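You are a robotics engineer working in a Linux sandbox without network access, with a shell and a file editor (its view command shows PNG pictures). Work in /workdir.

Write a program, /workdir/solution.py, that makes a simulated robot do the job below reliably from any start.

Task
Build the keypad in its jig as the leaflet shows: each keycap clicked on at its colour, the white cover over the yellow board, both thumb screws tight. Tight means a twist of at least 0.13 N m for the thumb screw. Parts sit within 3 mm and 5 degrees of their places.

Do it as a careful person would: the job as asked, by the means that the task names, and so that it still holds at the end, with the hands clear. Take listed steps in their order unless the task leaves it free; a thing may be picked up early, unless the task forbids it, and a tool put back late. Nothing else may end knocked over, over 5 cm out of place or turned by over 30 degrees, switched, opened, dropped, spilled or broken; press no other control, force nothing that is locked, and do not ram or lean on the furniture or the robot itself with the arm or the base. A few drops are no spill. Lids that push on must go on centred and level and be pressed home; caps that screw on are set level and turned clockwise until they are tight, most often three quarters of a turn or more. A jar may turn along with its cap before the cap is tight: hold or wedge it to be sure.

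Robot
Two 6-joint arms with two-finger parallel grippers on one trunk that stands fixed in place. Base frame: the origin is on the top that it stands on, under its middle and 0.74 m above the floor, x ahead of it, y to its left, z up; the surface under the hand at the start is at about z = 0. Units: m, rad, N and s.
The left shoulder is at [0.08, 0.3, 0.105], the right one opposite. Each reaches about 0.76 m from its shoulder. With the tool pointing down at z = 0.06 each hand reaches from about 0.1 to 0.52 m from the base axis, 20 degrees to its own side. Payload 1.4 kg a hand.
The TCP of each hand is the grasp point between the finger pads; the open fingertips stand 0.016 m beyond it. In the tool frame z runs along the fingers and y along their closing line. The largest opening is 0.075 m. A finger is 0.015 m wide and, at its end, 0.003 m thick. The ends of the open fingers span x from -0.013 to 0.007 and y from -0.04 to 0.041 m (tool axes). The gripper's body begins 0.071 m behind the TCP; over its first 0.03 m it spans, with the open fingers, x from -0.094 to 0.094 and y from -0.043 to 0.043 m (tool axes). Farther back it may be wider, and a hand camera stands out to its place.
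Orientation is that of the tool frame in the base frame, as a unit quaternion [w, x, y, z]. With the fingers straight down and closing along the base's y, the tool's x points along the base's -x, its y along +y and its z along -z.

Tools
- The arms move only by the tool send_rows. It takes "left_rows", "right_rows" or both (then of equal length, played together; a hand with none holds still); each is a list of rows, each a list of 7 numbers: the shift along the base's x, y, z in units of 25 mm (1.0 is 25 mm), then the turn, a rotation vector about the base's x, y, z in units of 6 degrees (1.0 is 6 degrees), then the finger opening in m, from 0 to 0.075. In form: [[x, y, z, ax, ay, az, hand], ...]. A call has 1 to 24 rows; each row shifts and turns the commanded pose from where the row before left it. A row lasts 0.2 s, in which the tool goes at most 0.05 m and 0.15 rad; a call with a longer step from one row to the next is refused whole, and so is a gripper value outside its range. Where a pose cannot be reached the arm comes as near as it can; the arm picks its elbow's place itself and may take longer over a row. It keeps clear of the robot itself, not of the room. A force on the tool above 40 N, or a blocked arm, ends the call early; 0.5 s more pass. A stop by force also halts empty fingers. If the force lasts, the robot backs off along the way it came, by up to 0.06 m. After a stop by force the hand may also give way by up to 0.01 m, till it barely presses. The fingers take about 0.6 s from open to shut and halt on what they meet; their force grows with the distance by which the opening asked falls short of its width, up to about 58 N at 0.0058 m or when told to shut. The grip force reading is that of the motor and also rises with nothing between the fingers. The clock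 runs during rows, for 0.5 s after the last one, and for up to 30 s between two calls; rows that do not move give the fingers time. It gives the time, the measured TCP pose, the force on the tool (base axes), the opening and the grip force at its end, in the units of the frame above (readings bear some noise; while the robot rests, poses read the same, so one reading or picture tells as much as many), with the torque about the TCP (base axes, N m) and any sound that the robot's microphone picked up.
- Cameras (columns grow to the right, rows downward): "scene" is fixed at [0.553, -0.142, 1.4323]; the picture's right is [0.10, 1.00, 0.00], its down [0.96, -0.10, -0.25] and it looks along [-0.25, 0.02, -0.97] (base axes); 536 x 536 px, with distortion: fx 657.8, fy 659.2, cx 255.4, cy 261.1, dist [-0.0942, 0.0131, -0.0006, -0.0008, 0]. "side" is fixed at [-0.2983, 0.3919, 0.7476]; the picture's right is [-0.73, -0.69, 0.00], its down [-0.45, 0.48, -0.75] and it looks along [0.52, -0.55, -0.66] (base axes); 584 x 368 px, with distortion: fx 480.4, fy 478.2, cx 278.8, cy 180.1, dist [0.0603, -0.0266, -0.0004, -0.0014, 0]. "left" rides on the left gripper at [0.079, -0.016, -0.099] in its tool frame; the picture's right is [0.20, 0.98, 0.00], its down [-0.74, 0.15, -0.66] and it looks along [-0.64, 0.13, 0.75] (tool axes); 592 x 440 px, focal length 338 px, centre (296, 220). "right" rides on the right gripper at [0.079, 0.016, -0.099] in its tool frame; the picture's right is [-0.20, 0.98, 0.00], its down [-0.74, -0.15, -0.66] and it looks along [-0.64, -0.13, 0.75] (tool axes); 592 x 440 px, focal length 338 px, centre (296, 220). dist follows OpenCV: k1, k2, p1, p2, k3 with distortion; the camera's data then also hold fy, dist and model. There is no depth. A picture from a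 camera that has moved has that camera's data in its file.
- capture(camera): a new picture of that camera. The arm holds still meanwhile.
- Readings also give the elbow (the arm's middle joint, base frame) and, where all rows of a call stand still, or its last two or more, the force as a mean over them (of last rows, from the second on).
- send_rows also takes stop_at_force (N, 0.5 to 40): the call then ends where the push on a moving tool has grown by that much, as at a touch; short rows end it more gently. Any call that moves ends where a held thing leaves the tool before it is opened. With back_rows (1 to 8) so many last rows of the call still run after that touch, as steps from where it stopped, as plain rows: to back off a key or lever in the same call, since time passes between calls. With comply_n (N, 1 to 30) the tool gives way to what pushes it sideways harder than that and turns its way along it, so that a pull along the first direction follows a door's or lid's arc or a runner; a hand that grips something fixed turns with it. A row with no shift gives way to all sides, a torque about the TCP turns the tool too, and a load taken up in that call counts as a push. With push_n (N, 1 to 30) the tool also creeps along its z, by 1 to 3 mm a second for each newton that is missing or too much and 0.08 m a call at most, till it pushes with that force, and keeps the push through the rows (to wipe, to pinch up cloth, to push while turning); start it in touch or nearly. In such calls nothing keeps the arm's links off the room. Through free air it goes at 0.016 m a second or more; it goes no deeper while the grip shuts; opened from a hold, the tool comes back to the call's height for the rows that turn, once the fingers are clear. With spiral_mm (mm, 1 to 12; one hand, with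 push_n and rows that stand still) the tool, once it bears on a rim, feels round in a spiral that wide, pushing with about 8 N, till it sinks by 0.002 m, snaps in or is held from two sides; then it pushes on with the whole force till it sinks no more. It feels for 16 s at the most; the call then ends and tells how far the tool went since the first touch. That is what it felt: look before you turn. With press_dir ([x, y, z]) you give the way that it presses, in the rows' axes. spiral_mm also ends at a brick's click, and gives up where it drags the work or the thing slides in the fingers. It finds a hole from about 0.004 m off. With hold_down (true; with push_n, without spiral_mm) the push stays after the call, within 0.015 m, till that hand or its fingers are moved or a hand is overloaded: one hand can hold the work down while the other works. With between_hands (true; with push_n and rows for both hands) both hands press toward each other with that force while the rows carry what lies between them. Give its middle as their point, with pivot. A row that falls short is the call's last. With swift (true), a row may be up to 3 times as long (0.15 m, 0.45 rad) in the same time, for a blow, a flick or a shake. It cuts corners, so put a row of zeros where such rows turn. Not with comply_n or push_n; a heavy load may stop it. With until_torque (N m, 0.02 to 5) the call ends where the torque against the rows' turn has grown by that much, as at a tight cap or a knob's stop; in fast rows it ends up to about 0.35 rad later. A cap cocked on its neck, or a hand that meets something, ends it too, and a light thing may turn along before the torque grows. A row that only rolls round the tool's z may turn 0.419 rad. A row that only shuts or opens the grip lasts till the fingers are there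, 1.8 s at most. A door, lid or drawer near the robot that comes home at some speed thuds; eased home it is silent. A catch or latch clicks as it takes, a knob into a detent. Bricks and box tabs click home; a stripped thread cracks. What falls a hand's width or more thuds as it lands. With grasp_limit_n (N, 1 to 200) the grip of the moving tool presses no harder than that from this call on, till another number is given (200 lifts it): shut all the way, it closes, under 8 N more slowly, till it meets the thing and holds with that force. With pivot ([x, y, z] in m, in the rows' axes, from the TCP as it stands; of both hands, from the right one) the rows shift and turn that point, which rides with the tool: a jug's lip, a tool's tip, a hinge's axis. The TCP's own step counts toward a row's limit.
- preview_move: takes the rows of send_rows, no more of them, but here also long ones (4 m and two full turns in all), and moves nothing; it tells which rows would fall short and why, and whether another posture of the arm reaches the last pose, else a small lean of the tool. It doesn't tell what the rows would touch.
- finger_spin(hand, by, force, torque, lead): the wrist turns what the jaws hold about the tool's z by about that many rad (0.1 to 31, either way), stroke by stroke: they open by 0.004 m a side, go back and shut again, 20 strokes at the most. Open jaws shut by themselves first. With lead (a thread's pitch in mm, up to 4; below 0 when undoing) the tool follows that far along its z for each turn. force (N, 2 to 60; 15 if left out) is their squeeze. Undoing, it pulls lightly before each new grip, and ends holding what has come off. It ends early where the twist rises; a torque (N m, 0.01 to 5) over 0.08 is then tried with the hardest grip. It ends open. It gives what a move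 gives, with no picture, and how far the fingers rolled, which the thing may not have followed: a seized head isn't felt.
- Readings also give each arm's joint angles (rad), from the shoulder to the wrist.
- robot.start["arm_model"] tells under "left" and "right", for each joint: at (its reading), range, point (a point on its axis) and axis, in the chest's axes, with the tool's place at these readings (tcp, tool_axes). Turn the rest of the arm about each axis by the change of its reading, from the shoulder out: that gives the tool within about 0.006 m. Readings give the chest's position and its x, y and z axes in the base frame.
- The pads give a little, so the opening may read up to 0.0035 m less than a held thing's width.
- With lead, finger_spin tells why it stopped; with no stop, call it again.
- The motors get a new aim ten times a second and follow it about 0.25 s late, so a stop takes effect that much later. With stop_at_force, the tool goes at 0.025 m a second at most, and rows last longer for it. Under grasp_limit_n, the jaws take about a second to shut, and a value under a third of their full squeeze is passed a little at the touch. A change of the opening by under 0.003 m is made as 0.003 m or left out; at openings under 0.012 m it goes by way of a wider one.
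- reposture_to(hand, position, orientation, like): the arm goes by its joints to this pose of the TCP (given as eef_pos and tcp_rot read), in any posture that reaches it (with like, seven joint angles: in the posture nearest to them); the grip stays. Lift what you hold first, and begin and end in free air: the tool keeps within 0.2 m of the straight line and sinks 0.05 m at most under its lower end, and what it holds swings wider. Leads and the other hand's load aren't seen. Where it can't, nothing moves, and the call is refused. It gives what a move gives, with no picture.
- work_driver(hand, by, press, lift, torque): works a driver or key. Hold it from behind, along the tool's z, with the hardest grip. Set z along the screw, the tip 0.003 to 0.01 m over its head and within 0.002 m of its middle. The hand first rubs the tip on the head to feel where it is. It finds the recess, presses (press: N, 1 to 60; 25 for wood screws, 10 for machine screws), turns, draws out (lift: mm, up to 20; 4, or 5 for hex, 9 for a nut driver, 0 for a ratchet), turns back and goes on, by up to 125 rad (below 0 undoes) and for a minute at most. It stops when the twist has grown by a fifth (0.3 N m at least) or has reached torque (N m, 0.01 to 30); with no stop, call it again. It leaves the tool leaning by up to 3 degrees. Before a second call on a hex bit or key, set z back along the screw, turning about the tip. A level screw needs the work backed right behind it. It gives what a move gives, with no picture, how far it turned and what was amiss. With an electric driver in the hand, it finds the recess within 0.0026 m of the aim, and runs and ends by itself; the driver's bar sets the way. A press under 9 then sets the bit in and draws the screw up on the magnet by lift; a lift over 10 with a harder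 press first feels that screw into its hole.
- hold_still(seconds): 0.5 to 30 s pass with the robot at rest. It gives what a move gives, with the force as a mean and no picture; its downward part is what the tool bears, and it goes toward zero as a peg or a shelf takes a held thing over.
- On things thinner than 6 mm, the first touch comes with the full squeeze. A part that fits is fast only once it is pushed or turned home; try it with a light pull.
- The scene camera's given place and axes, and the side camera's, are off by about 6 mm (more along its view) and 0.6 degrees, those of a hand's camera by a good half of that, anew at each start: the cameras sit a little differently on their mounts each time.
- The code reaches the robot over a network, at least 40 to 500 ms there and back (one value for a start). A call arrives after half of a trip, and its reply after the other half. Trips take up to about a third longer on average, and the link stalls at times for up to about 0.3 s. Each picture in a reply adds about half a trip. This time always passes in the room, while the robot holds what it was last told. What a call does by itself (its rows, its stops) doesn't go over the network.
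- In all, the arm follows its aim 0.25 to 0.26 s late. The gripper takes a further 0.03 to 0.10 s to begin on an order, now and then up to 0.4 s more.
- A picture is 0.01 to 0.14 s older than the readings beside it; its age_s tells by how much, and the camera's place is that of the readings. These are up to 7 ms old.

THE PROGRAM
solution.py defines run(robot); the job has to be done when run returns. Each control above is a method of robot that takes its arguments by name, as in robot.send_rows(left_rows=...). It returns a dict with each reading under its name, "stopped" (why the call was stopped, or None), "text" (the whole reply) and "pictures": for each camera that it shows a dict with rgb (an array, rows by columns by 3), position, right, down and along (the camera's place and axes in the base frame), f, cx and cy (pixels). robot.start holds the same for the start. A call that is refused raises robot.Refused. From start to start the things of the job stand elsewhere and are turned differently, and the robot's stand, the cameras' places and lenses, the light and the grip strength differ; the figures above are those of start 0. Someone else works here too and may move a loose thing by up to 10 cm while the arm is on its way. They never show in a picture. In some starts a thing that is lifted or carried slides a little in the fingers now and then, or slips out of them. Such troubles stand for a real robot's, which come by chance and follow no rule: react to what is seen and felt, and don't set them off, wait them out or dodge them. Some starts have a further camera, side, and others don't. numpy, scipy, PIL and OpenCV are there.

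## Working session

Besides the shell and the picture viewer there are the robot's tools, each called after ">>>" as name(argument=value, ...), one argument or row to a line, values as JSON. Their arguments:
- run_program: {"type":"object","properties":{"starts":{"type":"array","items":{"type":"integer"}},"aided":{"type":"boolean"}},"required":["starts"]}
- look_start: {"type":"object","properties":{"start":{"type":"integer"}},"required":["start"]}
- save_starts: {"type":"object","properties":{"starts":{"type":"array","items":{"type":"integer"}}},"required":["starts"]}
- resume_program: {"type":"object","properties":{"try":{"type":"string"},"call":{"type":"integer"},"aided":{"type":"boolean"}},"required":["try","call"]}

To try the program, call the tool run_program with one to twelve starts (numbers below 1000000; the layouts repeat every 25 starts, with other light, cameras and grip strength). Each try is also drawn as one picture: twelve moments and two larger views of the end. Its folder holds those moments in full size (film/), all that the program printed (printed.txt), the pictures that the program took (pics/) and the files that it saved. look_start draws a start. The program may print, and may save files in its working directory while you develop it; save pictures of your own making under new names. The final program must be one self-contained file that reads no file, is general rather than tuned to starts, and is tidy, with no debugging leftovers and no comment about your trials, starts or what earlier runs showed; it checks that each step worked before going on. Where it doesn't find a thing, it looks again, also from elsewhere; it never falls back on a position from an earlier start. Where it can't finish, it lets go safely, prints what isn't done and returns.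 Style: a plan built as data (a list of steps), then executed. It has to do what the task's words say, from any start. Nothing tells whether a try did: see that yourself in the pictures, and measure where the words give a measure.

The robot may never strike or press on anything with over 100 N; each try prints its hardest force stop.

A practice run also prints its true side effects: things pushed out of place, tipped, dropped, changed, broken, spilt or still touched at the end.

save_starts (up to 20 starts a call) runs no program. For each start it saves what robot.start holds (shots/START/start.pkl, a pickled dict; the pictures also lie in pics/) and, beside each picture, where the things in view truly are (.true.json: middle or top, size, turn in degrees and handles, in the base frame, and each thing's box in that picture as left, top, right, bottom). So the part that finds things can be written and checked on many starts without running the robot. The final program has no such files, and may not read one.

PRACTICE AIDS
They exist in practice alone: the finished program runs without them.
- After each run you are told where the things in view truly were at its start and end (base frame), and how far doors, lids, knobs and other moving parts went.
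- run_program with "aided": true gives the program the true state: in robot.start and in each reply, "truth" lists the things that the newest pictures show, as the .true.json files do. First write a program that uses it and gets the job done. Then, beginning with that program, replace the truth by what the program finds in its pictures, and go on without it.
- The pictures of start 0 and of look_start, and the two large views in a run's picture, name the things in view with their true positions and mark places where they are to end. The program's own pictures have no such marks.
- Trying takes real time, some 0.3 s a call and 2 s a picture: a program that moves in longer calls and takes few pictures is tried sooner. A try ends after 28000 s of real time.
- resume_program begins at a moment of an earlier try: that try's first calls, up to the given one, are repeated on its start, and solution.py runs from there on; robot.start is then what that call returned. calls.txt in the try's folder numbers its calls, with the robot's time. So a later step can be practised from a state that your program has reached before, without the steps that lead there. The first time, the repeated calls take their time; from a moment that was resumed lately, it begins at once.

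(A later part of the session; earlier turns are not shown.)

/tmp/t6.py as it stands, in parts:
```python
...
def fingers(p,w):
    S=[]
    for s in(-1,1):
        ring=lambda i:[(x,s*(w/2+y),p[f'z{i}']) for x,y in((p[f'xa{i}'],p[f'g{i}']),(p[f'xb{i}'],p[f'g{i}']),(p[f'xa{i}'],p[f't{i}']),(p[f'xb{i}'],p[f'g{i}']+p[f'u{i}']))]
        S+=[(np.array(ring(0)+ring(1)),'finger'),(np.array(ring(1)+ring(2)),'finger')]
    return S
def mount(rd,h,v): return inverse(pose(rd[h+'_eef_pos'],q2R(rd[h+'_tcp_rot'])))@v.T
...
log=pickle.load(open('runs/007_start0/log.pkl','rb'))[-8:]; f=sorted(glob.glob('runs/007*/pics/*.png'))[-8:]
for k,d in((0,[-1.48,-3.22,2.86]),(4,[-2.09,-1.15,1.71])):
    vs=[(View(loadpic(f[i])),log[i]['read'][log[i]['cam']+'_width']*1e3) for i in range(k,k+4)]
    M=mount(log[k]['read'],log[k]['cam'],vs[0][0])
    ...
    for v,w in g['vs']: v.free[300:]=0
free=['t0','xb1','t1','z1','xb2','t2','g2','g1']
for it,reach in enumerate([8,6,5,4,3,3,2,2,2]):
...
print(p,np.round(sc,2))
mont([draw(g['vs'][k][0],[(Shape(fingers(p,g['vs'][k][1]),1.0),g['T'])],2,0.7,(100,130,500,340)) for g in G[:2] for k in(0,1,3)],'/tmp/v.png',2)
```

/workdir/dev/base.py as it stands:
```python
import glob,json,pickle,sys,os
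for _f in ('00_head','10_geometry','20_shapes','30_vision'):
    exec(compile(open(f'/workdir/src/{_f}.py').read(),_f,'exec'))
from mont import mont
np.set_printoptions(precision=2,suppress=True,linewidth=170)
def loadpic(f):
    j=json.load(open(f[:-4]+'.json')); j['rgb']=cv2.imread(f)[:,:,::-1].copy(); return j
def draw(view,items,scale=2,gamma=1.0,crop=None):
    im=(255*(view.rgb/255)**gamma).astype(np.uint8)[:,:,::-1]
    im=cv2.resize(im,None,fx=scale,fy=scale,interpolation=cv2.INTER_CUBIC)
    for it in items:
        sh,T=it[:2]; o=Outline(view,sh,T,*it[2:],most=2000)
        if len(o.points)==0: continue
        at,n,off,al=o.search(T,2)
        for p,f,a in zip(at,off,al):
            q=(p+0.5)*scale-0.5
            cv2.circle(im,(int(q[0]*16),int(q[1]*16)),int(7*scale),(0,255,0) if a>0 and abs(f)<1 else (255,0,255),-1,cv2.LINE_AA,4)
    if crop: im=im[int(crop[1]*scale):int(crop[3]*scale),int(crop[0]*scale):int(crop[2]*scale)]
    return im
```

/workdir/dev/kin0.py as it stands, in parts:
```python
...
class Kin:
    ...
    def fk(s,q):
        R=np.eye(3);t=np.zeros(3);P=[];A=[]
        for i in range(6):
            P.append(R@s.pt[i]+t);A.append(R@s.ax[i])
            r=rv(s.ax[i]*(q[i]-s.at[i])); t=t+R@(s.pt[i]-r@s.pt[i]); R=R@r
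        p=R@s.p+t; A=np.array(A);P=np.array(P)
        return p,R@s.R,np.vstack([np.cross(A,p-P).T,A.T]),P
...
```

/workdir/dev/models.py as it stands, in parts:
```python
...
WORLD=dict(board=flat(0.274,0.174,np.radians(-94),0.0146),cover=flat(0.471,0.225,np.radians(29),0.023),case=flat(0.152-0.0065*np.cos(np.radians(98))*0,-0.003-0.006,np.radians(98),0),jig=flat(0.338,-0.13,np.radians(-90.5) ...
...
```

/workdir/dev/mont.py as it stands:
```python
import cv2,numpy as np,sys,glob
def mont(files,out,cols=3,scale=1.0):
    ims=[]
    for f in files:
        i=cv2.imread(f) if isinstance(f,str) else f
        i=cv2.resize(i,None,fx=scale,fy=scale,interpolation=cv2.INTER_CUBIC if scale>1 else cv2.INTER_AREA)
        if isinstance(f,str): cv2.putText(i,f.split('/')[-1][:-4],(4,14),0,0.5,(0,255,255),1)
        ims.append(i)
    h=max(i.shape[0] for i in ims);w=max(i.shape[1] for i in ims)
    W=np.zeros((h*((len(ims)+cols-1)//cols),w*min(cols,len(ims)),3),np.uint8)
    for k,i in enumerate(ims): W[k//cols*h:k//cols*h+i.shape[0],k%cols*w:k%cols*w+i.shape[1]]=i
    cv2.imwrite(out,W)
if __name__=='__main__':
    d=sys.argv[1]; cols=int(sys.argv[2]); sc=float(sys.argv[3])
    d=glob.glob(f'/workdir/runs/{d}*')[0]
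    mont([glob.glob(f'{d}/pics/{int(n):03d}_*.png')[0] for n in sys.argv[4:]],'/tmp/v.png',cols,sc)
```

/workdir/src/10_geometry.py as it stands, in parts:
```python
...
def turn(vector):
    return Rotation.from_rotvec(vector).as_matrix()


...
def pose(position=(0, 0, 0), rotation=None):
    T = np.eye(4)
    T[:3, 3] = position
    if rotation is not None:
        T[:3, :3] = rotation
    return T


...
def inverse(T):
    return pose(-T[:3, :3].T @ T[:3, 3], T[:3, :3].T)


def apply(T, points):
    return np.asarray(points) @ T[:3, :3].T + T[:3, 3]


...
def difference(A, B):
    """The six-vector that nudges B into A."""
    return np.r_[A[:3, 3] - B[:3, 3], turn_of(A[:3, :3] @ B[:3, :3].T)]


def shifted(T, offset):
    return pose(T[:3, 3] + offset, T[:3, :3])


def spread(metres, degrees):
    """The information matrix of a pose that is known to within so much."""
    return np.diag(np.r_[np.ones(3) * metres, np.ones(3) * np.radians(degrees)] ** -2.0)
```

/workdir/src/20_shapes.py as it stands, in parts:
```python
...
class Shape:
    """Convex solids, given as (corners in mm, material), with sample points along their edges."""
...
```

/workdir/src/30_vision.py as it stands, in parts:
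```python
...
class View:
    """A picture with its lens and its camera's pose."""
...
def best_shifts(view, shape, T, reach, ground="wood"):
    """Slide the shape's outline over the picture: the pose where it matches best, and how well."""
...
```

View /tmp/v.png

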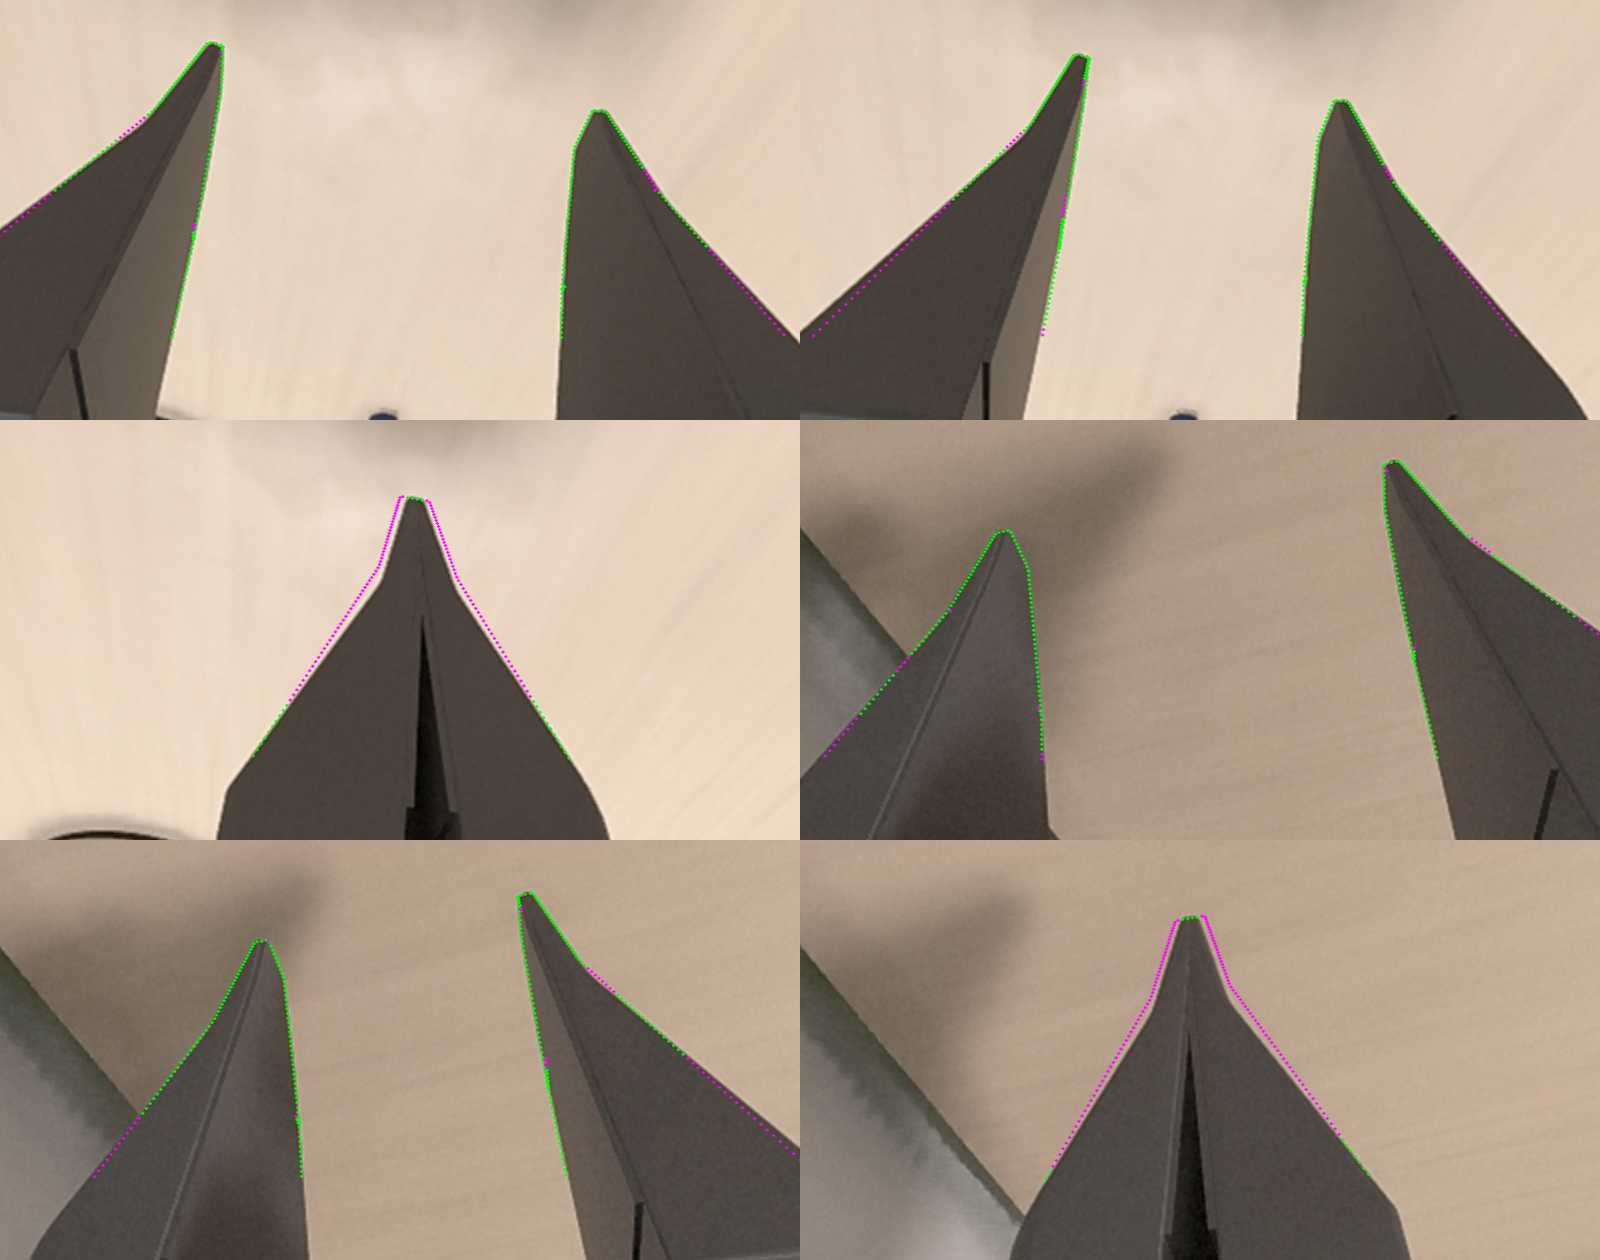

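```bash
cd /workdir && sed -i "s/range(k,k+4)/range(k,k+3)/; s/free=\['t0','xb1','t1','z1','xb2','t2','g2','g1'\]/free=['t0','xb1','t1','z1','xb2','t2','xa2','xa1','g2']/; s/for k in(0,1,3)/for k in(0,2)/; s/t0=1.7/t0=2.9/" /tmp/t6.py && cat >> /tmp/t6.py <<'E'
sh=Shape(fingers(p,75),1.0); out={'left':[],'right':[]}
for i in range(0,25):
    st=pickle.load(open(f'shots/{i}/start.pkl','rb'))
    for h in('left','right'):
        v=View(st['pictures'][h]); v.free[300:]=0; M=mount(st,h,v); T0=inverse(M)
        T,s=best_shifts(v,sh,T0,30); T=pose(T[:3,3],T0[:3,:3]); r=fit(v,sh,T,spread(0.005,0.3),reaches=(12,10,8,6,4,3,2),expected=T0)
        d=difference(inverse(r.T),M); out[h].append(np.r_[d[:3]*1e3,np.degrees(d[3:]),r.score,s])
for h in out:
    a=np.array(out[h]); print(h); print(a[:,6].round(2)); print(a[0]); g=a[:,6]>0.6; print(a[g].mean(0),a[g].std(0))
E
python3 /tmp/t6.py
```

```text
{'xa0': 7, 'xb0': -3.2, 't0': 3.05, 'z0': 16.2, 'xa1': 7.62, 'xb1': -24.07, 't1': 6.92, 'z1': -9.42, 'xa2': 7.24, 'xb2': -56.73, 't2': 25.95, 'z2': -55, 'g0': 0, 'g1': 0, 'g2': 4.15, 'u0': 1.2, 'u1': 2, 'u2': 2} [0.96 0.91 0.67 0.92 0.94 0.87]
left
[0.89 0.98 0.98 0.95 0.98 0.9  0.93 0.94 0.92 0.87 0.99 0.91 0.95 0.87 0.94 0.94 0.73 0.89 0.91 0.98 0.93 0.91 0.88 0.85 0.96]
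[-2.2  -3.46  1.89 -0.03 -0.    0.03  0.89  0.56]
[ 0.87 -0.18  1.61  0.03 -0.06 -0.03  0.92  0.49] [2.52 2.48 3.23 0.17 0.14 0.08 0.05 0.09]
right
[0.88 0.93 0.98 0.95 0.92 0.97 0.93 0.89 0.95 0.94 0.91 0.97 0.96 0.9  0.95 0.98 0.94 0.95 0.95 0.94 0.96 0.93 0.97 0.96 0.95]
[-1.72 -1.38  1.4  -0.08 -0.2   0.05  0.88  0.55]
[ 1.51  0.16  0.98  0.05 -0.05 -0.02  0.94  0.43] [3.09 2.12 3.67 0.19 0.12 0.11 0.03 0.1 ]
```

View /tmp/v.png

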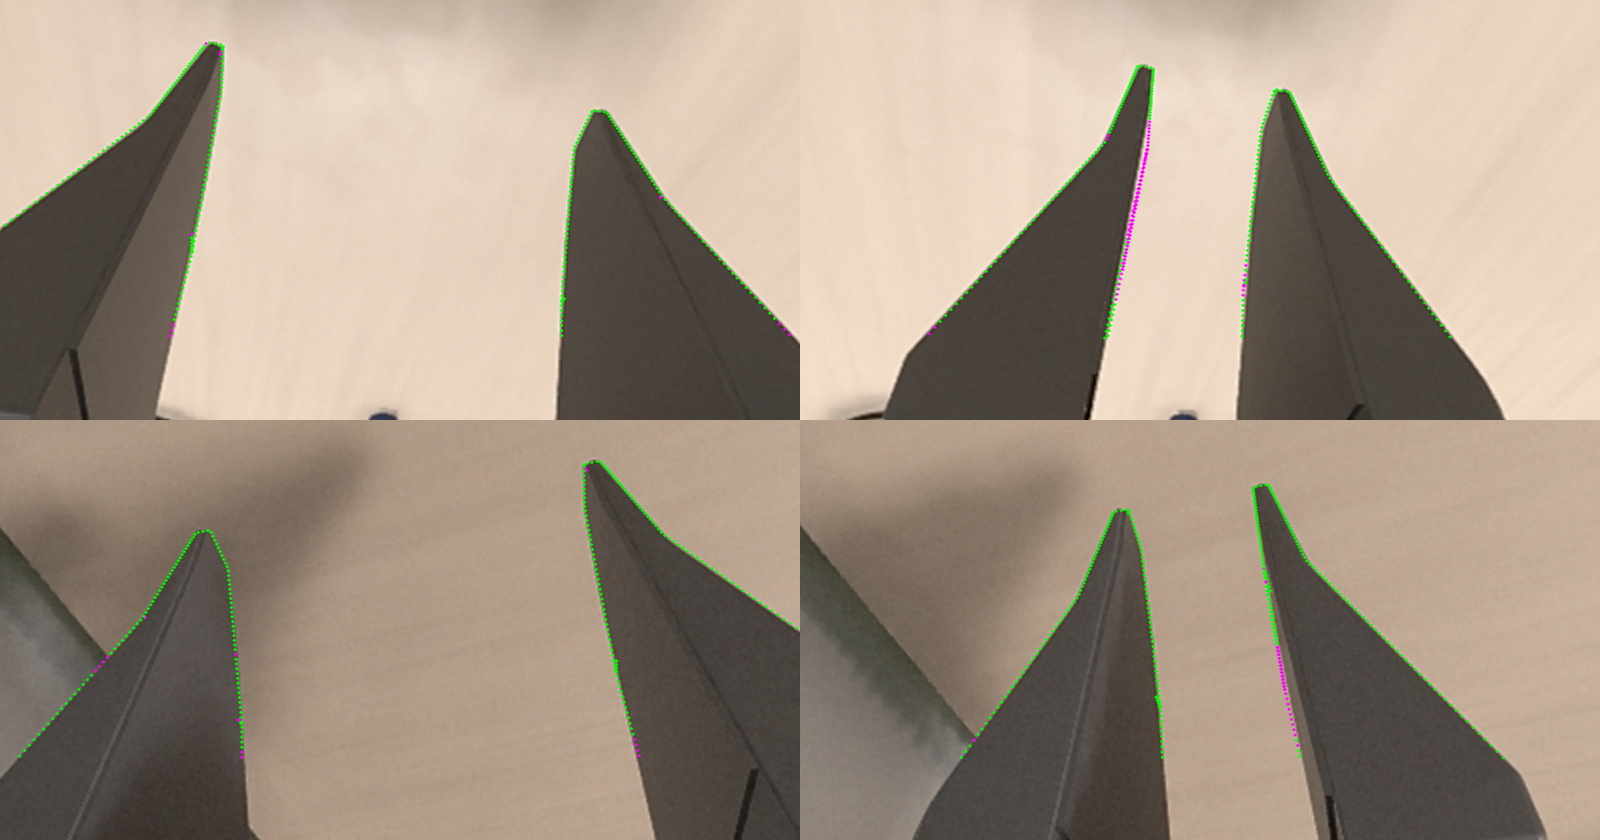

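```bash
cd /workdir && sed -i "s/^p=dict(xa0=7.*/p=dict(xa0=5,xb0=-5.2,t0=3.2,z0=16.2,xa1=5.5,xb1=-24,t1=7,z1=-9.5,xa2=5.5,xb2=-56,t2=26,z2=-55,g0=0.3,g1=0.8,g2=3.5,u0=1.2,u1=2,u2=2)/; s/\[-1.48,-3.22,2.86\]/[-3.0,-3.3,2.0]/; s/\[-2.09,-1.15,1.71\]/[-3.5,-1.2,0.9]/; s/'xa1','g2'\]/'xa1','g2','g1']/" /tmp/t6.py && python3 /tmp/t6.py; python3 - <<'E'
import pickle,numpy as np
np.set_printoptions(precision=4,suppress=True,linewidth=170)
for i in (0,7):
  st=pickle.load(open(f'/workdir/shots/{i}/start.pkl','rb'))
  for h in('left','right'):
    m=st['arm_model'][h]
    print(i,h,st['chest position'],st['chest axes'])
    for k in m: print(' ',k,np.array(m[k]).tolist())
E
cat /tmp/t3.py
```

```text
{'xa0': 5, 'xb0': -5.2, 't0': 3.25, 'z0': 16.2, 'xa1': 6.08, 'xb1': -26.67, 't1': 6.91, 'z1': -10.09, 'xa2': 5.87, 'xb2': -63.7, 't2': 25.55, 'z2': -55, 'g0': 0.3, 'g1': 0.33, 'g2': 4.1, 'u0': 1.2, 'u1': 2, 'u2': 2} [0.94 0.91 0.78 0.87 0.87 0.96]
left
[0.89 0.96 0.97 0.98 0.99 0.92 0.95 0.96 0.94 0.87 0.98 0.91 0.94 0.87 0.95 0.93 0.77 0.92 0.9  0.96 0.91 0.9  0.89 0.87 0.96]
[-3.54 -3.44  1.09  0.06 -0.1   0.01  0.89  0.6 ]
[-0.48 -0.22  0.81  0.09 -0.14 -0.06  0.92  0.5 ] [2.51 2.48 3.26 0.17 0.14 0.09 0.05 0.09]
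right
[0.88 0.95 0.97 0.95 0.94 0.97 0.95 0.91 0.96 0.95 0.92 0.97 0.97 0.92 0.94 0.98 0.95 0.95 0.96 0.94 0.98 0.94 0.97 0.97 0.94]
[-3.02 -1.44  0.57 -0.16 -0.3   0.04  0.88  0.53]
[ 0.16  0.19  0.17 -0.02 -0.14  0.01  0.95  0.45] [3.09 2.13 3.67 0.19 0.12 0.12 0.02 0.11]
0 left [-0.0, -0.0, 0.1051] [[1.0, 0.0, 0.0], [0.0, 1.0, 0.0], [0.0, 0.0, 1.0]]
  at [0.00419, 0.43371, 0.0, 1.27182, 1.43012, 1.56399, 0.01065]
  range [[-2.58309, 3.01942], [-1.53589, 2.05949], [0.0, 0.0], [0.03491, 3.05433], [-1.53589, 1.53589], [0.03491, 3.10669], [-2.05949, 2.05949]]
  point [[0.06, 0.3, -0.0409], [0.08, 0.2999, 0.0], [0.08, 0.2999, 0.0], [0.1909, 0.2994, 0.2396], [0.4418, 0.2984, 0.2661], [0.4817, 0.2982, 0.1924], [0.4424, 0.2982, 0.1568]]
  axis [[0.0, 0.0, -1.0], [0.0042, 1.0, 0.0], [0.0, 0.0, 0.0], [0.0042, 1.0, 0.0], [0.0042, 1.0, 0.0], [1.0, -0.0042, 0.0059], [-0.0059, 0.0068, 1.0]]
  slides [False, False, False, False, False, False, False]
  tcp [0.3992, 0.297, 0.0256]
  tool_axes [[-1.0, -0.0064, -0.0058], [-0.0064, 1.0, -0.0068], [0.0059, -0.0068, -1.0]]
0 right [-0.0, -0.0, 0.1051] [[1.0, 0.0, 0.0], [0.0, 1.0, 0.0], [0.0, 0.0, 1.0]]
  at [-1.02992, 0.02251, 0.0, 1.77989, 1.34739, 1.5783, -1.02154]
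  range [[-2.58309, 3.01942], [-1.53589, 2.05949], [0.0, 0.0], [0.03491, 3.05433], [-1.53589, 1.53589], [0.03491, 3.10669], [-2.05949, 2.05949]]
  point [[0.06, -0.3, -0.0409], [0.0703, -0.3171, 0.0], [0.0703, -0.3171, 0.0], [0.0734, -0.3222, 0.264], [0.2032, -0.5385, 0.2662], [0.2232, -0.5718, 0.1918], [0.2025, -0.5378, 0.1569]]
  axis [[0.0, 0.0, 1.0], [0.8573, 0.5148, 0.0], [0.0, 0.0, 0.0], [0.8573, 0.5148, 0.0], [0.8573, 0.5148, 0.0], [-0.5148, 0.8573, 0.0081], [-0.0106, 0.0031, -0.9999]]
  slides [False, False, False, False, False, False, False]
  tcp [0.1571, -0.5371, 0.0263]
  tool_axes [[-0.9999, 0.0084, 0.0106], [0.0085, 1.0, 0.003], [-0.0106, 0.0031, -0.9999]]
7 left [0.0001, 0.0002, 0.105] [[1.0, 0.0, 0.0], [0.0, 1.0, 0.0], [0.0, 0.0, 1.0]]
  at [0.00367, 0.43354, 0.0, 1.27112, 1.43885, 1.56416, 0.01414]
  range [[-2.58309, 3.01942], [-1.53589, 2.05949], [0.0, 0.0], [0.03491, 3.05433], [-1.53589, 1.53589], [0.03491, 3.10669], [-2.05949, 2.05949]]
  point [[0.06, 0.3, -0.0409], [0.08, 0.2999, 0.0], [0.08, 0.2999, 0.0], [0.1909, 0.2995, 0.2396], [0.4417, 0.2986, 0.2664], [0.4811, 0.2985, 0.1923], [0.4415, 0.2984, 0.1571]]
  axis [[0.0, 0.0, -1.0], [0.0037, 1.0, 0.0], [0.0, 0.0, 0.0], [0.0037, 1.0, 0.0], [0.0037, 1.0, 0.0], [1.0, -0.0037, -0.002], [0.0021, 0.0066, 1.0]]
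  slides [False, False, False, False, False, False, False]
  tcp [0.3972, 0.297, 0.0262]
  tool_axes [[-0.9999, -0.0105, 0.0021], [-0.0105, 0.9999, -0.0066], [-0.0021, -0.0066, -1.0]]
7 right [0.0001, 0.0002, 0.105] [[1.0, 0.0, 0.0], [0.0, 1.0, 0.0], [0.0, 0.0, 1.0]]
  at [0.00314, 0.43267, 0.0, 1.27304, 1.42803, 1.56207, 0.01082]
  range [[-2.58309, 3.01942], [-1.53589, 2.05949], [0.0, 0.0], [0.03491, 3.05433], [-1.53589, 1.53589], [0.03491, 3.10669], [-2.05949, 2.05949]]
  point [[0.06, -0.3, -0.0409], [0.08, -0.2999, 0.0], [0.08, -0.2999, 0.0], [0.1907, -0.2996, 0.2397], [0.4415, -0.2988, 0.2662], [0.4816, -0.2987, 0.1925], [0.4424, -0.2985, 0.1569]]
  axis [[0.0, 0.0, 1.0], [-0.0031, 1.0, 0.0], [0.0, 0.0, 0.0], [-0.0031, 1.0, 0.0], [-0.0031, 1.0, 0.0], [-1.0, -0.0031, -0.0078], [0.0077, 0.0087, -0.9999]]
  slides [False, False, False, False, False, False, False]
  tcp [0.3994, -0.297, 0.0256]
  tool_axes [[-0.9999, 0.0076, -0.0077], [0.0076, 0.9999, 0.0087], [0.0077, 0.0087, -0.9999]]
import sys; sys.path.insert(0,'/workdir/dev')
from models import *
from kin0 import Kin,q2R
from scipy.optimize import least_squares
st=pickle.load(open('shots/0/start.pkl','rb')); K={h:Kin(st,h) for h in('left','right')}
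obs=pickle.load(open('/tmp/obs.pkl','rb')); names=list(WORLD)
def grav(h,q):
    p,R,J,Pt=K[h].fk(q); A=J[3:].T
    ms=[((Pt[1]+Pt[2])/2,1.4,1),((Pt[2]+Pt[3])/2,1.0,2),(Pt[4],0.45,3),(Pt[5],0.4,4),(p-R[:,2]*0.09+R[:,0]*0.01,0.7,5)]
    return np.array([sum(np.cross(c-Pt[j],[0,0,-9.8*m])@A[j] for c,m,l in ms if l>=j) for j in range(6)])
for o in obs:
    o['g']=grav(o['h'],o['q']); o['F0']=inverse(pose(*K[o['h']].fk(o['q'])[:2]))
    o['W']=np.linalg.cholesky(np.linalg.inv(np.linalg.inv(o['I'])+np.linalg.inv(spread(0.0005,0.15)))).T
def run(mode):
    def unpack(x): return {n:nudged(WORLD[n],np.r_[x[3*i:3*i+2],0,0,0,x[3*i+2]]) for i,n in enumerate(names)},{h:x[12+24*i:36+24*i] for i,h in enumerate(K)}
    def cam(o,a):
        dq=a[:6]+(a[12:18]*o['g'] if 'c' in mode else 0)
        T=pose(*K[o['h']].fk(o['q']+dq)[:2])@o['F0']@o['Tc']@nudged(np.eye(4),a[6:12])
        return pose(a[18:21],turn(a[21:24]))@T if 'b' in mode else T
    def f(x):
        W,A=unpack(x)
        r=[o['W']@difference(o['T'],inverse(cam(o,A[o['h']]))@W[o['k']]) for o in obs]
        pr=np.r_[[0.0005,0.0005,0.006]*2,[0.02,0.02,0.05,0.002,0.002,0.006],np.tile(np.r_[[0.04]*6,[0.003]*3,[0.006]*3,[0.01]*6,[0.003]*3,[0.005]*3],2)]
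        return np.r_[np.concatenate(r),x/pr]
    s=least_squares(f,np.zeros(60),loss='soft_l1',x_scale=0.01,max_nfev=12); W,A=unpack(s.x)
    print(mode,'cost',s.cost)
    for h in K: print(h,'off',np.degrees(A[h][:6]),'mount',A[h][6:9]*1e3,np.degrees(A[h][9:12]),'\n   comp deg/Nm',np.degrees(A[h][12:18]),'base',A[h][18:21]*1e3,np.degrees(A[h][21:]))
    D=np.array([difference(cam(o,A[o['h']])@o['T'],W[o['k']]) for o in obs]); print('rms',np.sqrt((D[:,:3]**2).mean(0))*1e3,np.degrees(np.sqrt((D[:,3:]**2).mean(0))))
    return W,A,cam
run('');run('b');W,A,cam=run('c')
print({k:(W[k][:3,3]*1e3,np.degrees(heading(W[k]))) for k in W})
prev={}
for o in obs:
    C=W[o['k']]@inverse(o['T']); Cm=cam(o,A[o['h']]); p,R,J,_=K[o['h']].fk(o['q']); d=difference(C@inverse(Cm)@o['Tr'],o['Tr'])
    print(o['f'][-13:-4],o['k'][:3],'tcp',(d[:3]*1e3).round(1),np.degrees(d[3:]).round(1),'dq',np.degrees(np.linalg.solve(J,d)).round(1),'q',o['q'])
```

```bash
cd /workdir
python3 /tmp/t3.py 2>&1 | cut -c1-200 | head -90
```

```text
 cost 287.30681209809126
left off [ 2.31 -0.41  1.46 -3.92  2.05  0.58] mount [-3.02  3.43 -1.21] [-0.03 -0.16 -0.06] 
   comp deg/Nm [ 0. -0.  0.  0.  0.  0.] base [ 0. -0.  0.] [ 0. -0. -0.]
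right off [-1.82  0.88  1.05  0.02 -1.54  0.84] mount [-0.86  4.08 -2.48] [-0.17  0.27  0.33] 
   comp deg/Nm [0. 0. 0. 0. 0. 0.] base [0. 0. 0.] [0. 0. 0.]
rms [1.58 0.9  2.69] [0.86 0.75 0.23]
b cost 125.51889658533304
left off [ 0.55  0.9  -1.13 -2.23  1.36  0.07] mount [-3.81 -1.04  4.2 ] [ 0.03 -0.01 -0.  ] 
   comp deg/Nm [ 0. -0. -0.  0.  0. -0.] base [-12.1   -0.3   -1.94] [-0.06 -1.   -0.05]
right off [-0.3   0.57  0.61  0.57 -2.23  0.59] mount [-1.28 -0.04  2.73] [-0.2   0.13  0.78] 
   comp deg/Nm [-0.  0. -0.  0.  0. -0.] base [ 7.01 -5.55 -1.72] [-0.8  -0.83 -0.07]
rms [1.24 0.8  1.72] [0.7  0.52 0.23]
c cost 292.95151537489573
left off [ 2.42 -2.37  0.63 -3.84  2.07  1.08] mount [-2.41  2.42  0.99] [ 0.05 -0.31  0.12] 
   comp deg/Nm [-0.    0.13  0.3   0.3  -0.2  -0.01] base [ 0. -0.  0.] [ 0.  0. -0.]
right off [-1.28  1.56 -2.51 -0.51 -1.48  1.16] mount [-1.66  5.46 -4.81] [-0.32  0.27  0.48] 
   comp deg/Nm [ 0.   -0.06  0.79  0.03  0.21  0.  ] base [0. 0. 0.] [0. 0. 0.]
rms [1.69 1.41 2.7 ] [0.84 0.68 0.22]
{'board': (array([277.82, 173.74,  14.6 ]), np.float64(-95.03449279624341)), 'cover': (array([475.98, 216.1 ,  23.  ]), np.float64(27.94845312913512)), 'case': (array([154.73,  -6.19,   0.  ]), np.flo
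/003_left boa tcp [0.1 1.3 0.8] [-0.4 -0.4 -0.1] dq [-0.3 -0.6  0.4 -0.3 -0.1 -0.4] q [0.47 0.06 1.91 1.19 1.56 0.46]
/006_left boa tcp [1.1 2.  1. ] [-0.3 -0.1 -0.1] dq [-0.6 -0.2 -0.1  0.  -0.2 -0.7] q [0.32 0.05 2.05 1.04 1.57 0.66]
/008_left boa tcp [0.3 1.2 0.1] [-0.5 -0.7  0.1] dq [-0.2 -0.9  0.9 -0.8  0.  -0.1] q [0.61 0.2  1.89 1.05 1.57 0.1 ]
/011_left boa tcp [ 0.1 -0.   0.3] [-0.3  0.   0.1] dq [-0.2 -0.2  0.  -0.1 -0.3 -0.1] q [ 0.68  0.1   1.94  1.1   1.56 -0.71]
/013_left boa tcp [-0.4 -0.7  2.1] [ 0.2 -0.2 -0. ] dq [ 0.4 -0.2 -0.3  0.4  0.3  0.4] q [ 0.53 -0.06  2.14  1.07  1.57 -1.21]
/015_left boa tcp [-1.2 -1.1  0.2] [ 0.3 -0.6  0.1] dq [ 0.7 -0.2  0.2 -0.3  0.7  0.8] q [ 0.83  0.1   1.98  1.06  1.56 -1.1 ]
/015_left cas tcp [2.1 0.7 2.5] [-0.1 -0.6  0. ] dq [-0.2 -0.3 -0.2  0.1  0.4 -0.2] q [ 0.83  0.1   1.98  1.06  1.56 -1.1 ]
/019_left boa tcp [1.3 1.8 2.2] [-0.4 -0.2 -0.2] dq [-0.7 -0.1 -0.4  0.2 -0.4 -0.9] q [ 0.27 -0.09  2.01  1.22  1.57  1.14]
/023_left cov tcp [-0.5  1.1  0.9] [-0.4 -0.5  0.2] dq [-0.2 -0.9  1.1 -0.8 -0.2 -0.1] q [ 0.27  0.67  1.03  1.45  1.57 -0.6 ]
/025_left cov tcp [-0.1 -0.7  0. ] [-0.4 -0.4  0. ] dq [-0.  -0.5  0.6 -0.6 -0.2  0. ] q [ 0.34  0.59  1.32  1.25  1.57 -0.7 ]
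/027_left cov tcp [-0.7  1.2  1.4] [-0.6 -0.7  0. ] dq [-0.3 -1.2  1.6 -1.2 -0.5 -0.3] q [ 0.2   0.74  1.06  1.34  1.57 -0.84]
/030_left cov tcp [-1.   0.5  0.2] [-0.6 -0.6 -0.3] dq [-0.2 -1.2  1.9 -1.3 -0.5 -0.5] q [0.15 0.73 0.97 1.45 1.57 0.49]
/032_left cov tcp [0.8 1.7 0.4] [-0.4 -0.5  0. ] dq [-0.4 -0.4  0.5 -0.6 -0.3 -0.4] q [0.2  0.54 1.4  1.22 1.57 0.71]
/034_left cov tcp [0.5 0.9 1.8] [-1.  -0.6 -0.3] dq [-0.5 -0.6  0.7 -0.8 -1.  -0.8] q [0.09 0.54 1.31 1.28 1.57 1.48]
/038_left cas tcp [-0.6 -2.5 -2.1] [ 0.3  0.  -0.1] dq [ 0.4  0.7 -0.3 -0.1  0.1  0.2] q [1.11 0.19 1.55 1.4  1.57 0.93]
/040_left boa tcp [-3.5 -4.7  0.8] [ 0.5 -0.1 -0.1] dq [ 1.5  0.8 -1.   0.6  0.4  1.3] q [ 1.02 -0.02  2.07  1.1   1.57  1.02]
/040_left cas tcp [ 0.7 -2.3 -0. ] [ 0.5  0.5 -0.1] dq [ 0.1  1.1 -1.   0.5 -0.1 -0.1] q [ 1.02 -0.02  2.07  1.1   1.57  1.02]
/043_left cas tcp [ 0.9 -1.5 -2.2] [0.4 0.2 0.2] dq [-0.1  0.9 -0.6  0.2 -0.   0.2] q [1.16 0.29 1.7  1.15 1.57 0.82]
/045_left cas tcp [ 2.6 -0.7 -3.6] [0.6 0.4 0.5] dq [-0.4  1.1 -0.9  0.4 -0.2  0.1] q [1.22 0.63 1.21 1.3  1.57 0.7 ]
/050_left jig tcp [-1.9 -1.  -5.3] [ 0.2 -0.9 -0. ] dq [ 0.6  0.2  1.  -1.1  0.9  0.6] q [ 1.34  0.66  1.16  1.31  1.57 -0.23]
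/055_left cas tcp [-3.4 -2.9 -3.8] [ 0.2 -0.9  0.4] dq [ 1.1  0.7  0.1 -0.8  0.9  1.5] q [ 1.41  0.21  1.69  1.24  1.57 -1.2 ]
/059_left jig tcp [-1.2 -1.1 -0.6] [ 0.  -0.9 -0.1] dq [ 0.5 -0.7  1.2 -1.1  0.7  0.3] q [0.83 0.63 1.11 1.32 1.57 0.06]
/061_left jig tcp [ 0.9  0.4 -1.2] [ 0.1 -0.9  0.3] dq [ 0.2 -0.4  0.9 -1.   0.8  0.5] q [ 0.91  0.68  1.2   1.27  1.57 -0.65]
/064_left jig tcp [-2.6 -1.   1.1] [ 0.2 -1.1 -0.1] dq [ 0.7 -1.1  1.8 -1.2  1.2  0.3] q [0.89 0.75 0.78 1.33 1.57 0.01]
/066_left jig tcp [ 0.8  0.5 -1.5] [-0.  -0.6 -0.1] dq [ 0.1 -0.4  0.9 -1.   0.4 -0. ] q [0.76 0.67 1.23 1.26 1.58 0.76]
071_right jig tcp [-3.6 -1.9  2. ] [ 0.3 -0.7  0.2] dq [ 0.1 -1.6  1.6 -0.7  0.1 -0.1] q [0.53 0.32 1.35 1.46 1.56 0.53]
074_right jig tcp [ 0.  -1.9  1.5] [ 0.6 -0.9  0.2] dq [-0.4 -1.1  0.9 -0.8 -0.3 -0.6] q [0.3  0.26 1.83 1.06 1.57 0.31]
076_right jig tcp [ 0.1 -1.4  0.6] [ 0.1 -0.8 -0.1] dq [-0.1 -0.8  0.8 -0.7  0.2 -0. ] q [ 0.44  0.23  1.87  1.04  1.57 -0.6 ]
078_right jig tcp [-1.2 -1.2  0.9] [ 0.3 -0.6 -0. ] dq [-0.  -1.   1.  -0.7  0.1  0. ] q [ 0.58  0.23  1.59  1.32  1.57 -0.81]
083_right jig tcp [ 0.  -1.6 -0.5] [-0.2 -0.2  0.3] dq [-0.  -0.3  0.6 -0.3  0.3 -0.3] q [0.74 0.61 1.29 1.24 1.57 0.38]
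086_right jig tcp [ 0.2 -2.  -0.5] [0.  0.  0.1] dq [-0.2 -0.3  0.6 -0.2 -0.  -0.3] q [ 0.9   0.46  1.44  1.24  1.57 -1.36]
086_right cas tcp [ 4.6 -4.7  7.2] [ 0.7 -1.6 -0.6] dq [-0.6 -1.7  1.  -0.8  0.9  0. ] q [ 0.9   0.46  1.44  1.24  1.57 -1.36]
090_right cas tcp [ 1.2  0.7 -1.7] [-0.3  0.5  0.2] dq [-0.3  0.7 -0.4  0.2 -0.3 -0.5] q [1.11 0.18 1.61 1.34 1.57 0.75]
092_right jig tcp [-1.9 -2.4 -1.5] [-0.8 -0.1  0.1] dq [0.4 0.1 0.4 0.2 0.4 0.3] q [ 1.16  0.08  1.97  1.1   1.57 -0.06]
092_right cas tcp [ 1.9  0.1 -2.6] [-0.5  0.5 -0. ] dq [-0.5  1.  -0.3  0.1 -0.2 -0.5] q [ 1.16  0.08  1.97  1.1   1.57 -0.06]
095_right boa tcp [-1.1  0.3 -5.1] [-1.4 -1.  -0.4] dq [ 0.6  1.3 -0.7  0.5  1.3  1. ] q [ 1.35  0.57  1.31  1.26  1.57 -0.21]
097_right cas tcp [-2.7  4.4 -6.2] [-4.2 -1.4  0.4] dq [ 2.4  4.6 -2.3  1.4  2.4  2.1] q [ 1.32 -0.03  2.08  1.1   1.57 -1.12]
```

```bash
cd /workdir && python3 - <<'E'
import json,glob,numpy as np
for i in (0,1,2,3):
    t=json.load(open(glob.glob(f'shots/{i}/pics/*scene.true.json')[0]))
    if i==0: print(json.dumps(t)[:2500])
E
cat /tmp/tab.py; cat > /tmp/t8.py <<'E'
import sys; sys.path.insert(0,'/workdir/dev')
from models import *
from kin0 import Kin,q2R
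from scipy.optimize import least_squares
st=pickle.load(open('shots/0/start.pkl','rb'))
K={h:Kin(st,h) for h in('left','right')}
rng=np.random.default_rng(0)
def chain(q,a,s):
    T=pose((a[0],s*a[1],a[2]))
    for ax,ang,t in zip((2,1,1,1,0,2),q,((a[3],0,0),(0,0,a[4]),(a[5],0,a[6]),(a[11],0,a[7]),(0,0,0),(a[8],a[9]*s,a[10]))):
        T=T@pose(rotation=turn(np.eye(3)[ax]*ang))@pose(t)
    return T
Q=rng.uniform([-1,0,.8,.5,1,-2],[1,1,2,1.5,2,2],(20,6))
for h,s in(('left',1),('right',-1)):
  best=None
  for s5 in (1,-1):
    def f(a): return np.concatenate([difference(chain([-s*q[0],q[1],q[2],q[3],s5*(q[4]-np.pi/2),-s*q[5]]+a[12:],a,s),pose(*K[h].fk(q)[:2]))*[1,1,1,.2,.2,.2] for q in Q])
    r=least_squares(f,np.r_[0.06,0.3,0.105,0.02,0.264,-0.06,0.245,0.074,0.043,0,0.167,0,np.zeros(6)]); print(h,s5,r.cost,(r.x*1e3).round(1))
E
python3 /tmp/t8.py
```

```text
{"time_s": 0.0, "things": [{"name": "grey keypad case", "centre": [0.152, -0.003, 0.016], "size": [0.257, 0.056, 0.031], "yaw": 98.0, "tilt": 0, "foot_top_z": [0.0, 0.031], "box": [245, 223, 357, 272]}, {"name": "yellow keypad board", "centre": [0.274, 0.174, 0.019], "size": [0.19, 0.046, 0.012], "yaw": -94.0, "tilt": 0, "foot_top_z": [0.013, 0.025], "box": [345, 278, 432, 302]}, {"name": "white keypad cover", "centre": [0.471, 0.225, 0.011], "size": [0.244, 0.056, 0.023], "yaw": 29.0, "tilt": 0, "foot_top_z": [0.0, 0.023], "box": [380, 323, 473, 432]}, {"name": "red keycap", "centre": [0.161, -0.446, 0.008], "size": [0.015, 0.015, 0.016], "yaw": -144.0, "tilt": 0, "foot_top_z": [0.0, 0.016], "box": [104, 267, 112, 275]}, {"name": "red keycap", "centre": [0.241, -0.195, 0.008], "size": [0.015, 0.015, 0.016], "yaw": -109.0, "tilt": 0, "foot_top_z": [0.0, 0.016], "box": [219, 290, 226, 298]}, {"name": "green keycap",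 "centre": [0.301, -0.306, 0.008], "size": [0.015, 0.015, 0.016], "yaw": -171.0, "tilt": 0, "foot_top_z": [0.0, 0.016], "box": [170, 322, 178, 330]}, {"name": "green keycap", "centre": [0.229, -0.357, 0.008], "size": [0.015, 0.015, 0.016], "yaw": -108.0, "tilt": 0, "foot_top_z": [0.0, 0.016], "box": [146, 293, 153, 300]}, {"name": "blue keycap", "centre": [0.228, -0.473, 0.008], "size": [0.015, 0.015, 0.016], "yaw": 93.0, "tilt": 0, "foot_top_z": [0.0, 0.016], "box": [93, 298, 102, 305]}, {"name": "blue keycap", "centre": [0.336, -0.391, 0.008], "size": [0.015, 0.015, 0.016], "yaw": -92.0, "tilt": 0, "foot_top_z": [0.0, 0.016], "box": [133, 342, 141, 350]}, {"name": "orange keycap", "centre": [0.237, -0.293, 0.008], "size": [0.015, 0.015, 0.016], "yaw": 78.0, "tilt": 0, "foot_top_z": [0.0, 0.016], "box": [174, 293, 181, 301]}, {"name": "orange keycap", "centre": [0.275, -0.534, 0.008], "size": [0.015, 0.015, 0.016], "yaw": 47.0, "tilt": 0, "foot_top_z": [0.0, 0.016], "box": [66, 321, 75, 329]}, {"name": "black keycap", "centre": [0.239, -0.396, 0.008], "size": [0.015, 0.015, 0.016], "yaw": 169.0, "tilt": 0, "foot_top_z": [0.0, 0.016], "box": [127, 299, 135, 306]}, {"name": "black keycap", "centre": [0.201, -0.437, 0.008], "size": [0.015, 0.015, 0.016], "yaw": 121.0, "tilt": 0, "foot_top_z": [0.0, 0.016], "box": [108, 284, 117, 292]}, {"name": "thumb screw", "centre": [0.412, -0.399, 0.017], "size": [0.018, 0.018, 0.026], "yaw": -105.0, "tilt": 0, "foot_top_z": [0.004, 0.03], "box": [129, 376, 138, 385]}, {"name": "thumb screw", "centre": [0.401, 
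import json,glob,pickle,numpy as np,os
def things(i):
    T={}
    for f in glob.glob(f'shots/{i}/pics/*.true.json'):
        for t in json.load(open(f))['things']:
            T[(t['name'],tuple(t['centre']))]=t
    return list(T.values())
if __name__=='__main__':
  for i in range(25):
    T=things(i)
    d=pickle.load(open(f'shots/{i}/start.pkl','rb'))
    print('==',i,list(d['pictures']),'L',d['left_eef_pos'],'R',d['right_eef_pos'],'cam',d['pictures']['scene']['position'],d['pictures']['scene']['f'], d['pictures']['left']['f'])
    for n in ['grey keypad case','yellow keypad board','white keypad cover','thumb screw']:
        print('   ',n[:6],[(t['centre'],t['yaw'],t['tilt']) for t in T if t['name']==n])
    k=np.array([t['centre'] for t in T if 'keycap' in t['name']])
    print('    caps',len(k),k.min(0),k.max(0),'tilts',set(t['tilt'] for t in T if 'keycap' in t['name']), 'others',set(t['name'] for t in T if not any(s in t['name'] for s in ['keycap','keypad','thumb','board rest'])))
left 1 0.09283412793089342 [  58.9  292.3   96.8   20.5  285.7   68.3  244.2  392.3   41.3    4.1 -159.6    9.6   35.1   -9.1 -482.   490.9  -47.8   29.1]
left -1 4.387749333119654e-09 [ 60.  300.  105.1  20.  264.  -36.9 249.6  73.9  44.   -0.  166.3   0.    0.   -0.2 -93.   93.2  -0.1   0.1]
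right 1 3.4362141813257314e-10 [  60.   300.   105.1   20.   264.1  -87.7  236.6   74.1   44.     0.1  166.3    0.1   -0.1    0.1  114.4 -114.6   -0.     0. ]
right -1 0.09283561431142666 [  58.9  292.3   96.8   20.4  285.8 -150.1  204.3  392.4   41.4    4.2 -159.6    9.7  -35.1   -8.7  423.9 -415.5   47.8  -28.9]
```

```bash
cd /workdir && cat > src/40_kinematics.py <<'E'
# ---------------------------------------------------------------- arm kinematics

SIDES = dict(left=1, right=-1)
AXES = np.eye(3)[[2, 1, 1, 1, 0, 2]]
LINKS = np.array([(0.02, 0, 0), (0, 0, 0.264), (-0.06, 0, 0.245), (0, 0, 0.074), (0, 0, 0), (0.044, 0, 0.1663)])
LIMITS = np.array([(-2.58, 2.58), (-1.53, 2.05), (0.3, 3.05), (-1.535, 1.535), (-1.53, 1.53), (-2.059, 2.059)])


def shoulder(side):
    return np.array([0.06, 0.3 * SIDES[side], 0.105])


def link_frames(side, joints):
    """The poses at the six joints and, last, of the tool."""
    frames = [pose(shoulder(side))]
    for rotation, link in zip(turn(AXES * joints[:, None]), LINKS):
        frames.append(frames[-1] @ pose(rotation @ link, rotation))
    return frames


def joints_for(side, T):
    """The joint angles that put the tool at T; an elbow angle of 0 or less means that it is too far."""
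    wrist = apply(T, -LINKS[5]) - shoulder(side)
    swing = np.arctan2(wrist[1], wrist[0])
    c, s = np.cos(swing), np.sin(swing)
    out, across, up = c * T[0, :3] + s * T[1, :3], c * T[1, :3] - s * T[0, :3], T[2, :3]
    pitch = np.arctan2(out[2], up[2]) % (2 * np.pi)
    r = np.hypot(wrist[0], wrist[1]) - LINKS[0, 0] - LINKS[3, 2] * np.sin(pitch)
    z = wrist[2] - LINKS[3, 2] * np.cos(pitch)
    upper, fore, kink = LINKS[1, 2], np.hypot(*LINKS[2, ::2]), np.arctan2(*LINKS[2, ::2])
    bend = np.arccos(np.clip((r * r + z * z - upper ** 2 - fore ** 2) / (2 * upper * fore), -1, 1))
    lift = np.arctan2(r, z) - np.arctan2(fore * np.sin(bend), upper + fore * np.cos(bend))
    return np.array([swing, lift, bend - kink, pitch - lift - bend + kink,
                     -np.arcsin(np.clip(across[2], -1, 1)), np.arctan2(across[0], across[1])])


def slack(joints):
    """How far the joints are from their nearest limit, in rad."""
    return min((joints - LIMITS[:, 0]).min(), (LIMITS[:, 1] - joints).min())
E
sed -i "s/'30_vision')/'30_vision','40_kinematics')/" dev/base.py
cat > /tmp/t9.py <<'E'
import sys; sys.path.insert(0,'/workdir/dev')
from models import *
from scipy.optimize import minimize
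rng=np.random.default_rng(0)
for q in rng.uniform([-1,0,.8,.5,-.5,-2],[1,1,2,1.5,.5,2],(3,6)): print(abs(joints_for('left',link_frames('left',q)[-1])-q).max())
obs=pickle.load(open('/tmp/obs.pkl','rb')); names=list(WORLD)
MO=dict(left=[-3.54,-3.44,1.09],right=[-3.02,-1.44,0.57])
def skew(v): return np.array([[0,-v[2],v[1]],[v[2],0,-v[0]],[-v[1],v[0],0]])
def carry(a): A=np.eye(6); A[:3,3:]=-skew(a); return A
def feats(h,T):
    q=joints_for(h,T); F=link_frames(h,q); p=T[:3,3]
    J=np.array([np.r_[np.cross(f[:3,:3]@a,p-f[:3,3]),f[:3,:3]@a] for f,a in zip(F,AXES)]).T
    ms=[((F[1]+F[2])[:3,3]/2,1.4,1),((F[2]+F[3])[:3,3]/2,1.0,2),(F[4][:3,3],0.45,3),(F[5][:3,3],0.4,4),(apply(T,[-0.01,0,-0.09]),0.7,5)]
    g=np.array([sum(np.cross(c-F[j][:3,3],[0,0,-9.8*m])@J[3:,j] for c,m,l in ms if l>=j) for j in range(6)])
    d=np.radians(1); RR=np.kron(np.eye(2),T[:3,:3])
    return dict(off=J*d,grav=J*g*d*0.1,gain=J*(q-[0,.4,1.4,1.3,0,0])*0.01,base=np.eye(6)[:,:3]*1e-3,baser=carry(p-F[0][:3,3])[:,3:]*d,
      twist=np.hstack([carry(p-f[:3,3])[:,3:]@f[:3,:3] for f in F[1:6]])*d*0.3,len=np.hstack([np.eye(6)[:,:3]@f[:3,:3] for f in F[1:6]])*1e-3,
      toolp=RR[:,:3]*1e-3,toolr=RR[:,3:]*d*0.3,wr=np.eye(6)[:,3:]*d,sin=np.hstack([J*np.sin(q),J*np.cos(q)])*d*0.3)
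obs=[o for o in obs if o['k']!='case']
for o in obs:
    T=o['Tr']; M=shifted(inverse(T)@o['Tc'],np.array(MO[o['h']])*MM); C=T@M; O=C@o['T']; o['y']=difference(O,WORLD[o['k']]); A=carry(O[:3,3]-T[:3,3]); o['A']=A
    o['F']={k:-A@v for k,v in feats(o['h'],T).items()}; RR=np.kron(np.eye(2),C[:3,:3]); o['R']=RR@np.linalg.inv(o['I'])@RR.T
y=np.concatenate([o['y'] for o in obs]); n=len(obs); keys=list(obs[0]['F'])
same=np.kron(np.array([[a['h']==b['h'] for b in obs] for a in obs]),np.ones((6,6)))
KK={k:(lambda F:F@F.T*same)(np.vstack([o['F'][k] for o in obs])) for k in keys}
K0=np.kron(np.array([[a['k']==b['k'] for b in obs] for a in obs]),np.diag([.0007,.0007,.0005,.001,.001,.006])**2)
for i,o in enumerate(obs):
    K0[6*i:6*i+6,6*i:6*i+6]+=o['R']
jj=np.kron(np.array([[a['k']==b['k']=='jig' for b in obs] for a in obs]),np.diag([.02,.02,0,0,0,.05])**2); K0+=jj
KK['np']=np.kron(np.eye(n),np.diag([1,1,1,0,0,0])*1e-6); KK['nr']=np.kron(np.eye(n),np.diag([0,0,0,1,1,1])*np.radians(0.3)**2)
def run(use):
    use=use+['np','nr']
    def nll(x):
        K=K0+sum(KK[k]*np.exp(2*v) for k,v in zip(use,x)); L=np.linalg.cholesky(K); z=np.linalg.solve(L,y); return z@z/2+np.log(np.diag(L)).sum()
    r=minimize(nll,np.zeros(len(use)),method='L-BFGS-B',bounds=[(-4,4)]*len(use)); print(round(r.fun,1),{k:round(float(np.exp(v)),2) for k,v in zip(use,r.x)})
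run(['off','toolp','toolr']);run(['off','toolp','toolr','base']);run(['off','toolp','toolr','base','grav']);run(['off','toolp','toolr','base','baser']);run(keys)
E
python3 /tmp/t9.py
```

```text
1.3322676295501878e-15
4.440892098500626e-16
3.3306690738754696e-16
-742.6 {'off': 1.71, 'toolp': 1.11, 'toolr': 0.47, 'np': 2.62, 'nr': 1.12}
-803.0 {'off': 1.42, 'toolp': 0.9, 'toolr': 0.02, 'base': 7.27, 'np': 0.92, 'nr': 1.26}
-811.2 {'off': 1.41, 'toolp': 0.64, 'toolr': 0.02, 'base': 6.48, 'grav': 1.24, 'np': 0.86, 'nr': 1.16}
-873.0 {'off': 1.49, 'toolp': 0.62, 'toolr': 0.8, 'base': 6.38, 'baser': 1.09, 'np': 0.61, 'nr': 0.43}
-881.6 {'off': 1.48, 'grav': 0.04, 'gain': 0.02, 'base': 6.29, 'baser': 1.09, 'twist': 0.92, 'len': 0.02, 'toolp': 0.68, 'toolr': 0.73, 'wr': 0.28, 'sin': 0.48, 'np': 0.55, 'nr': 0.18}
```

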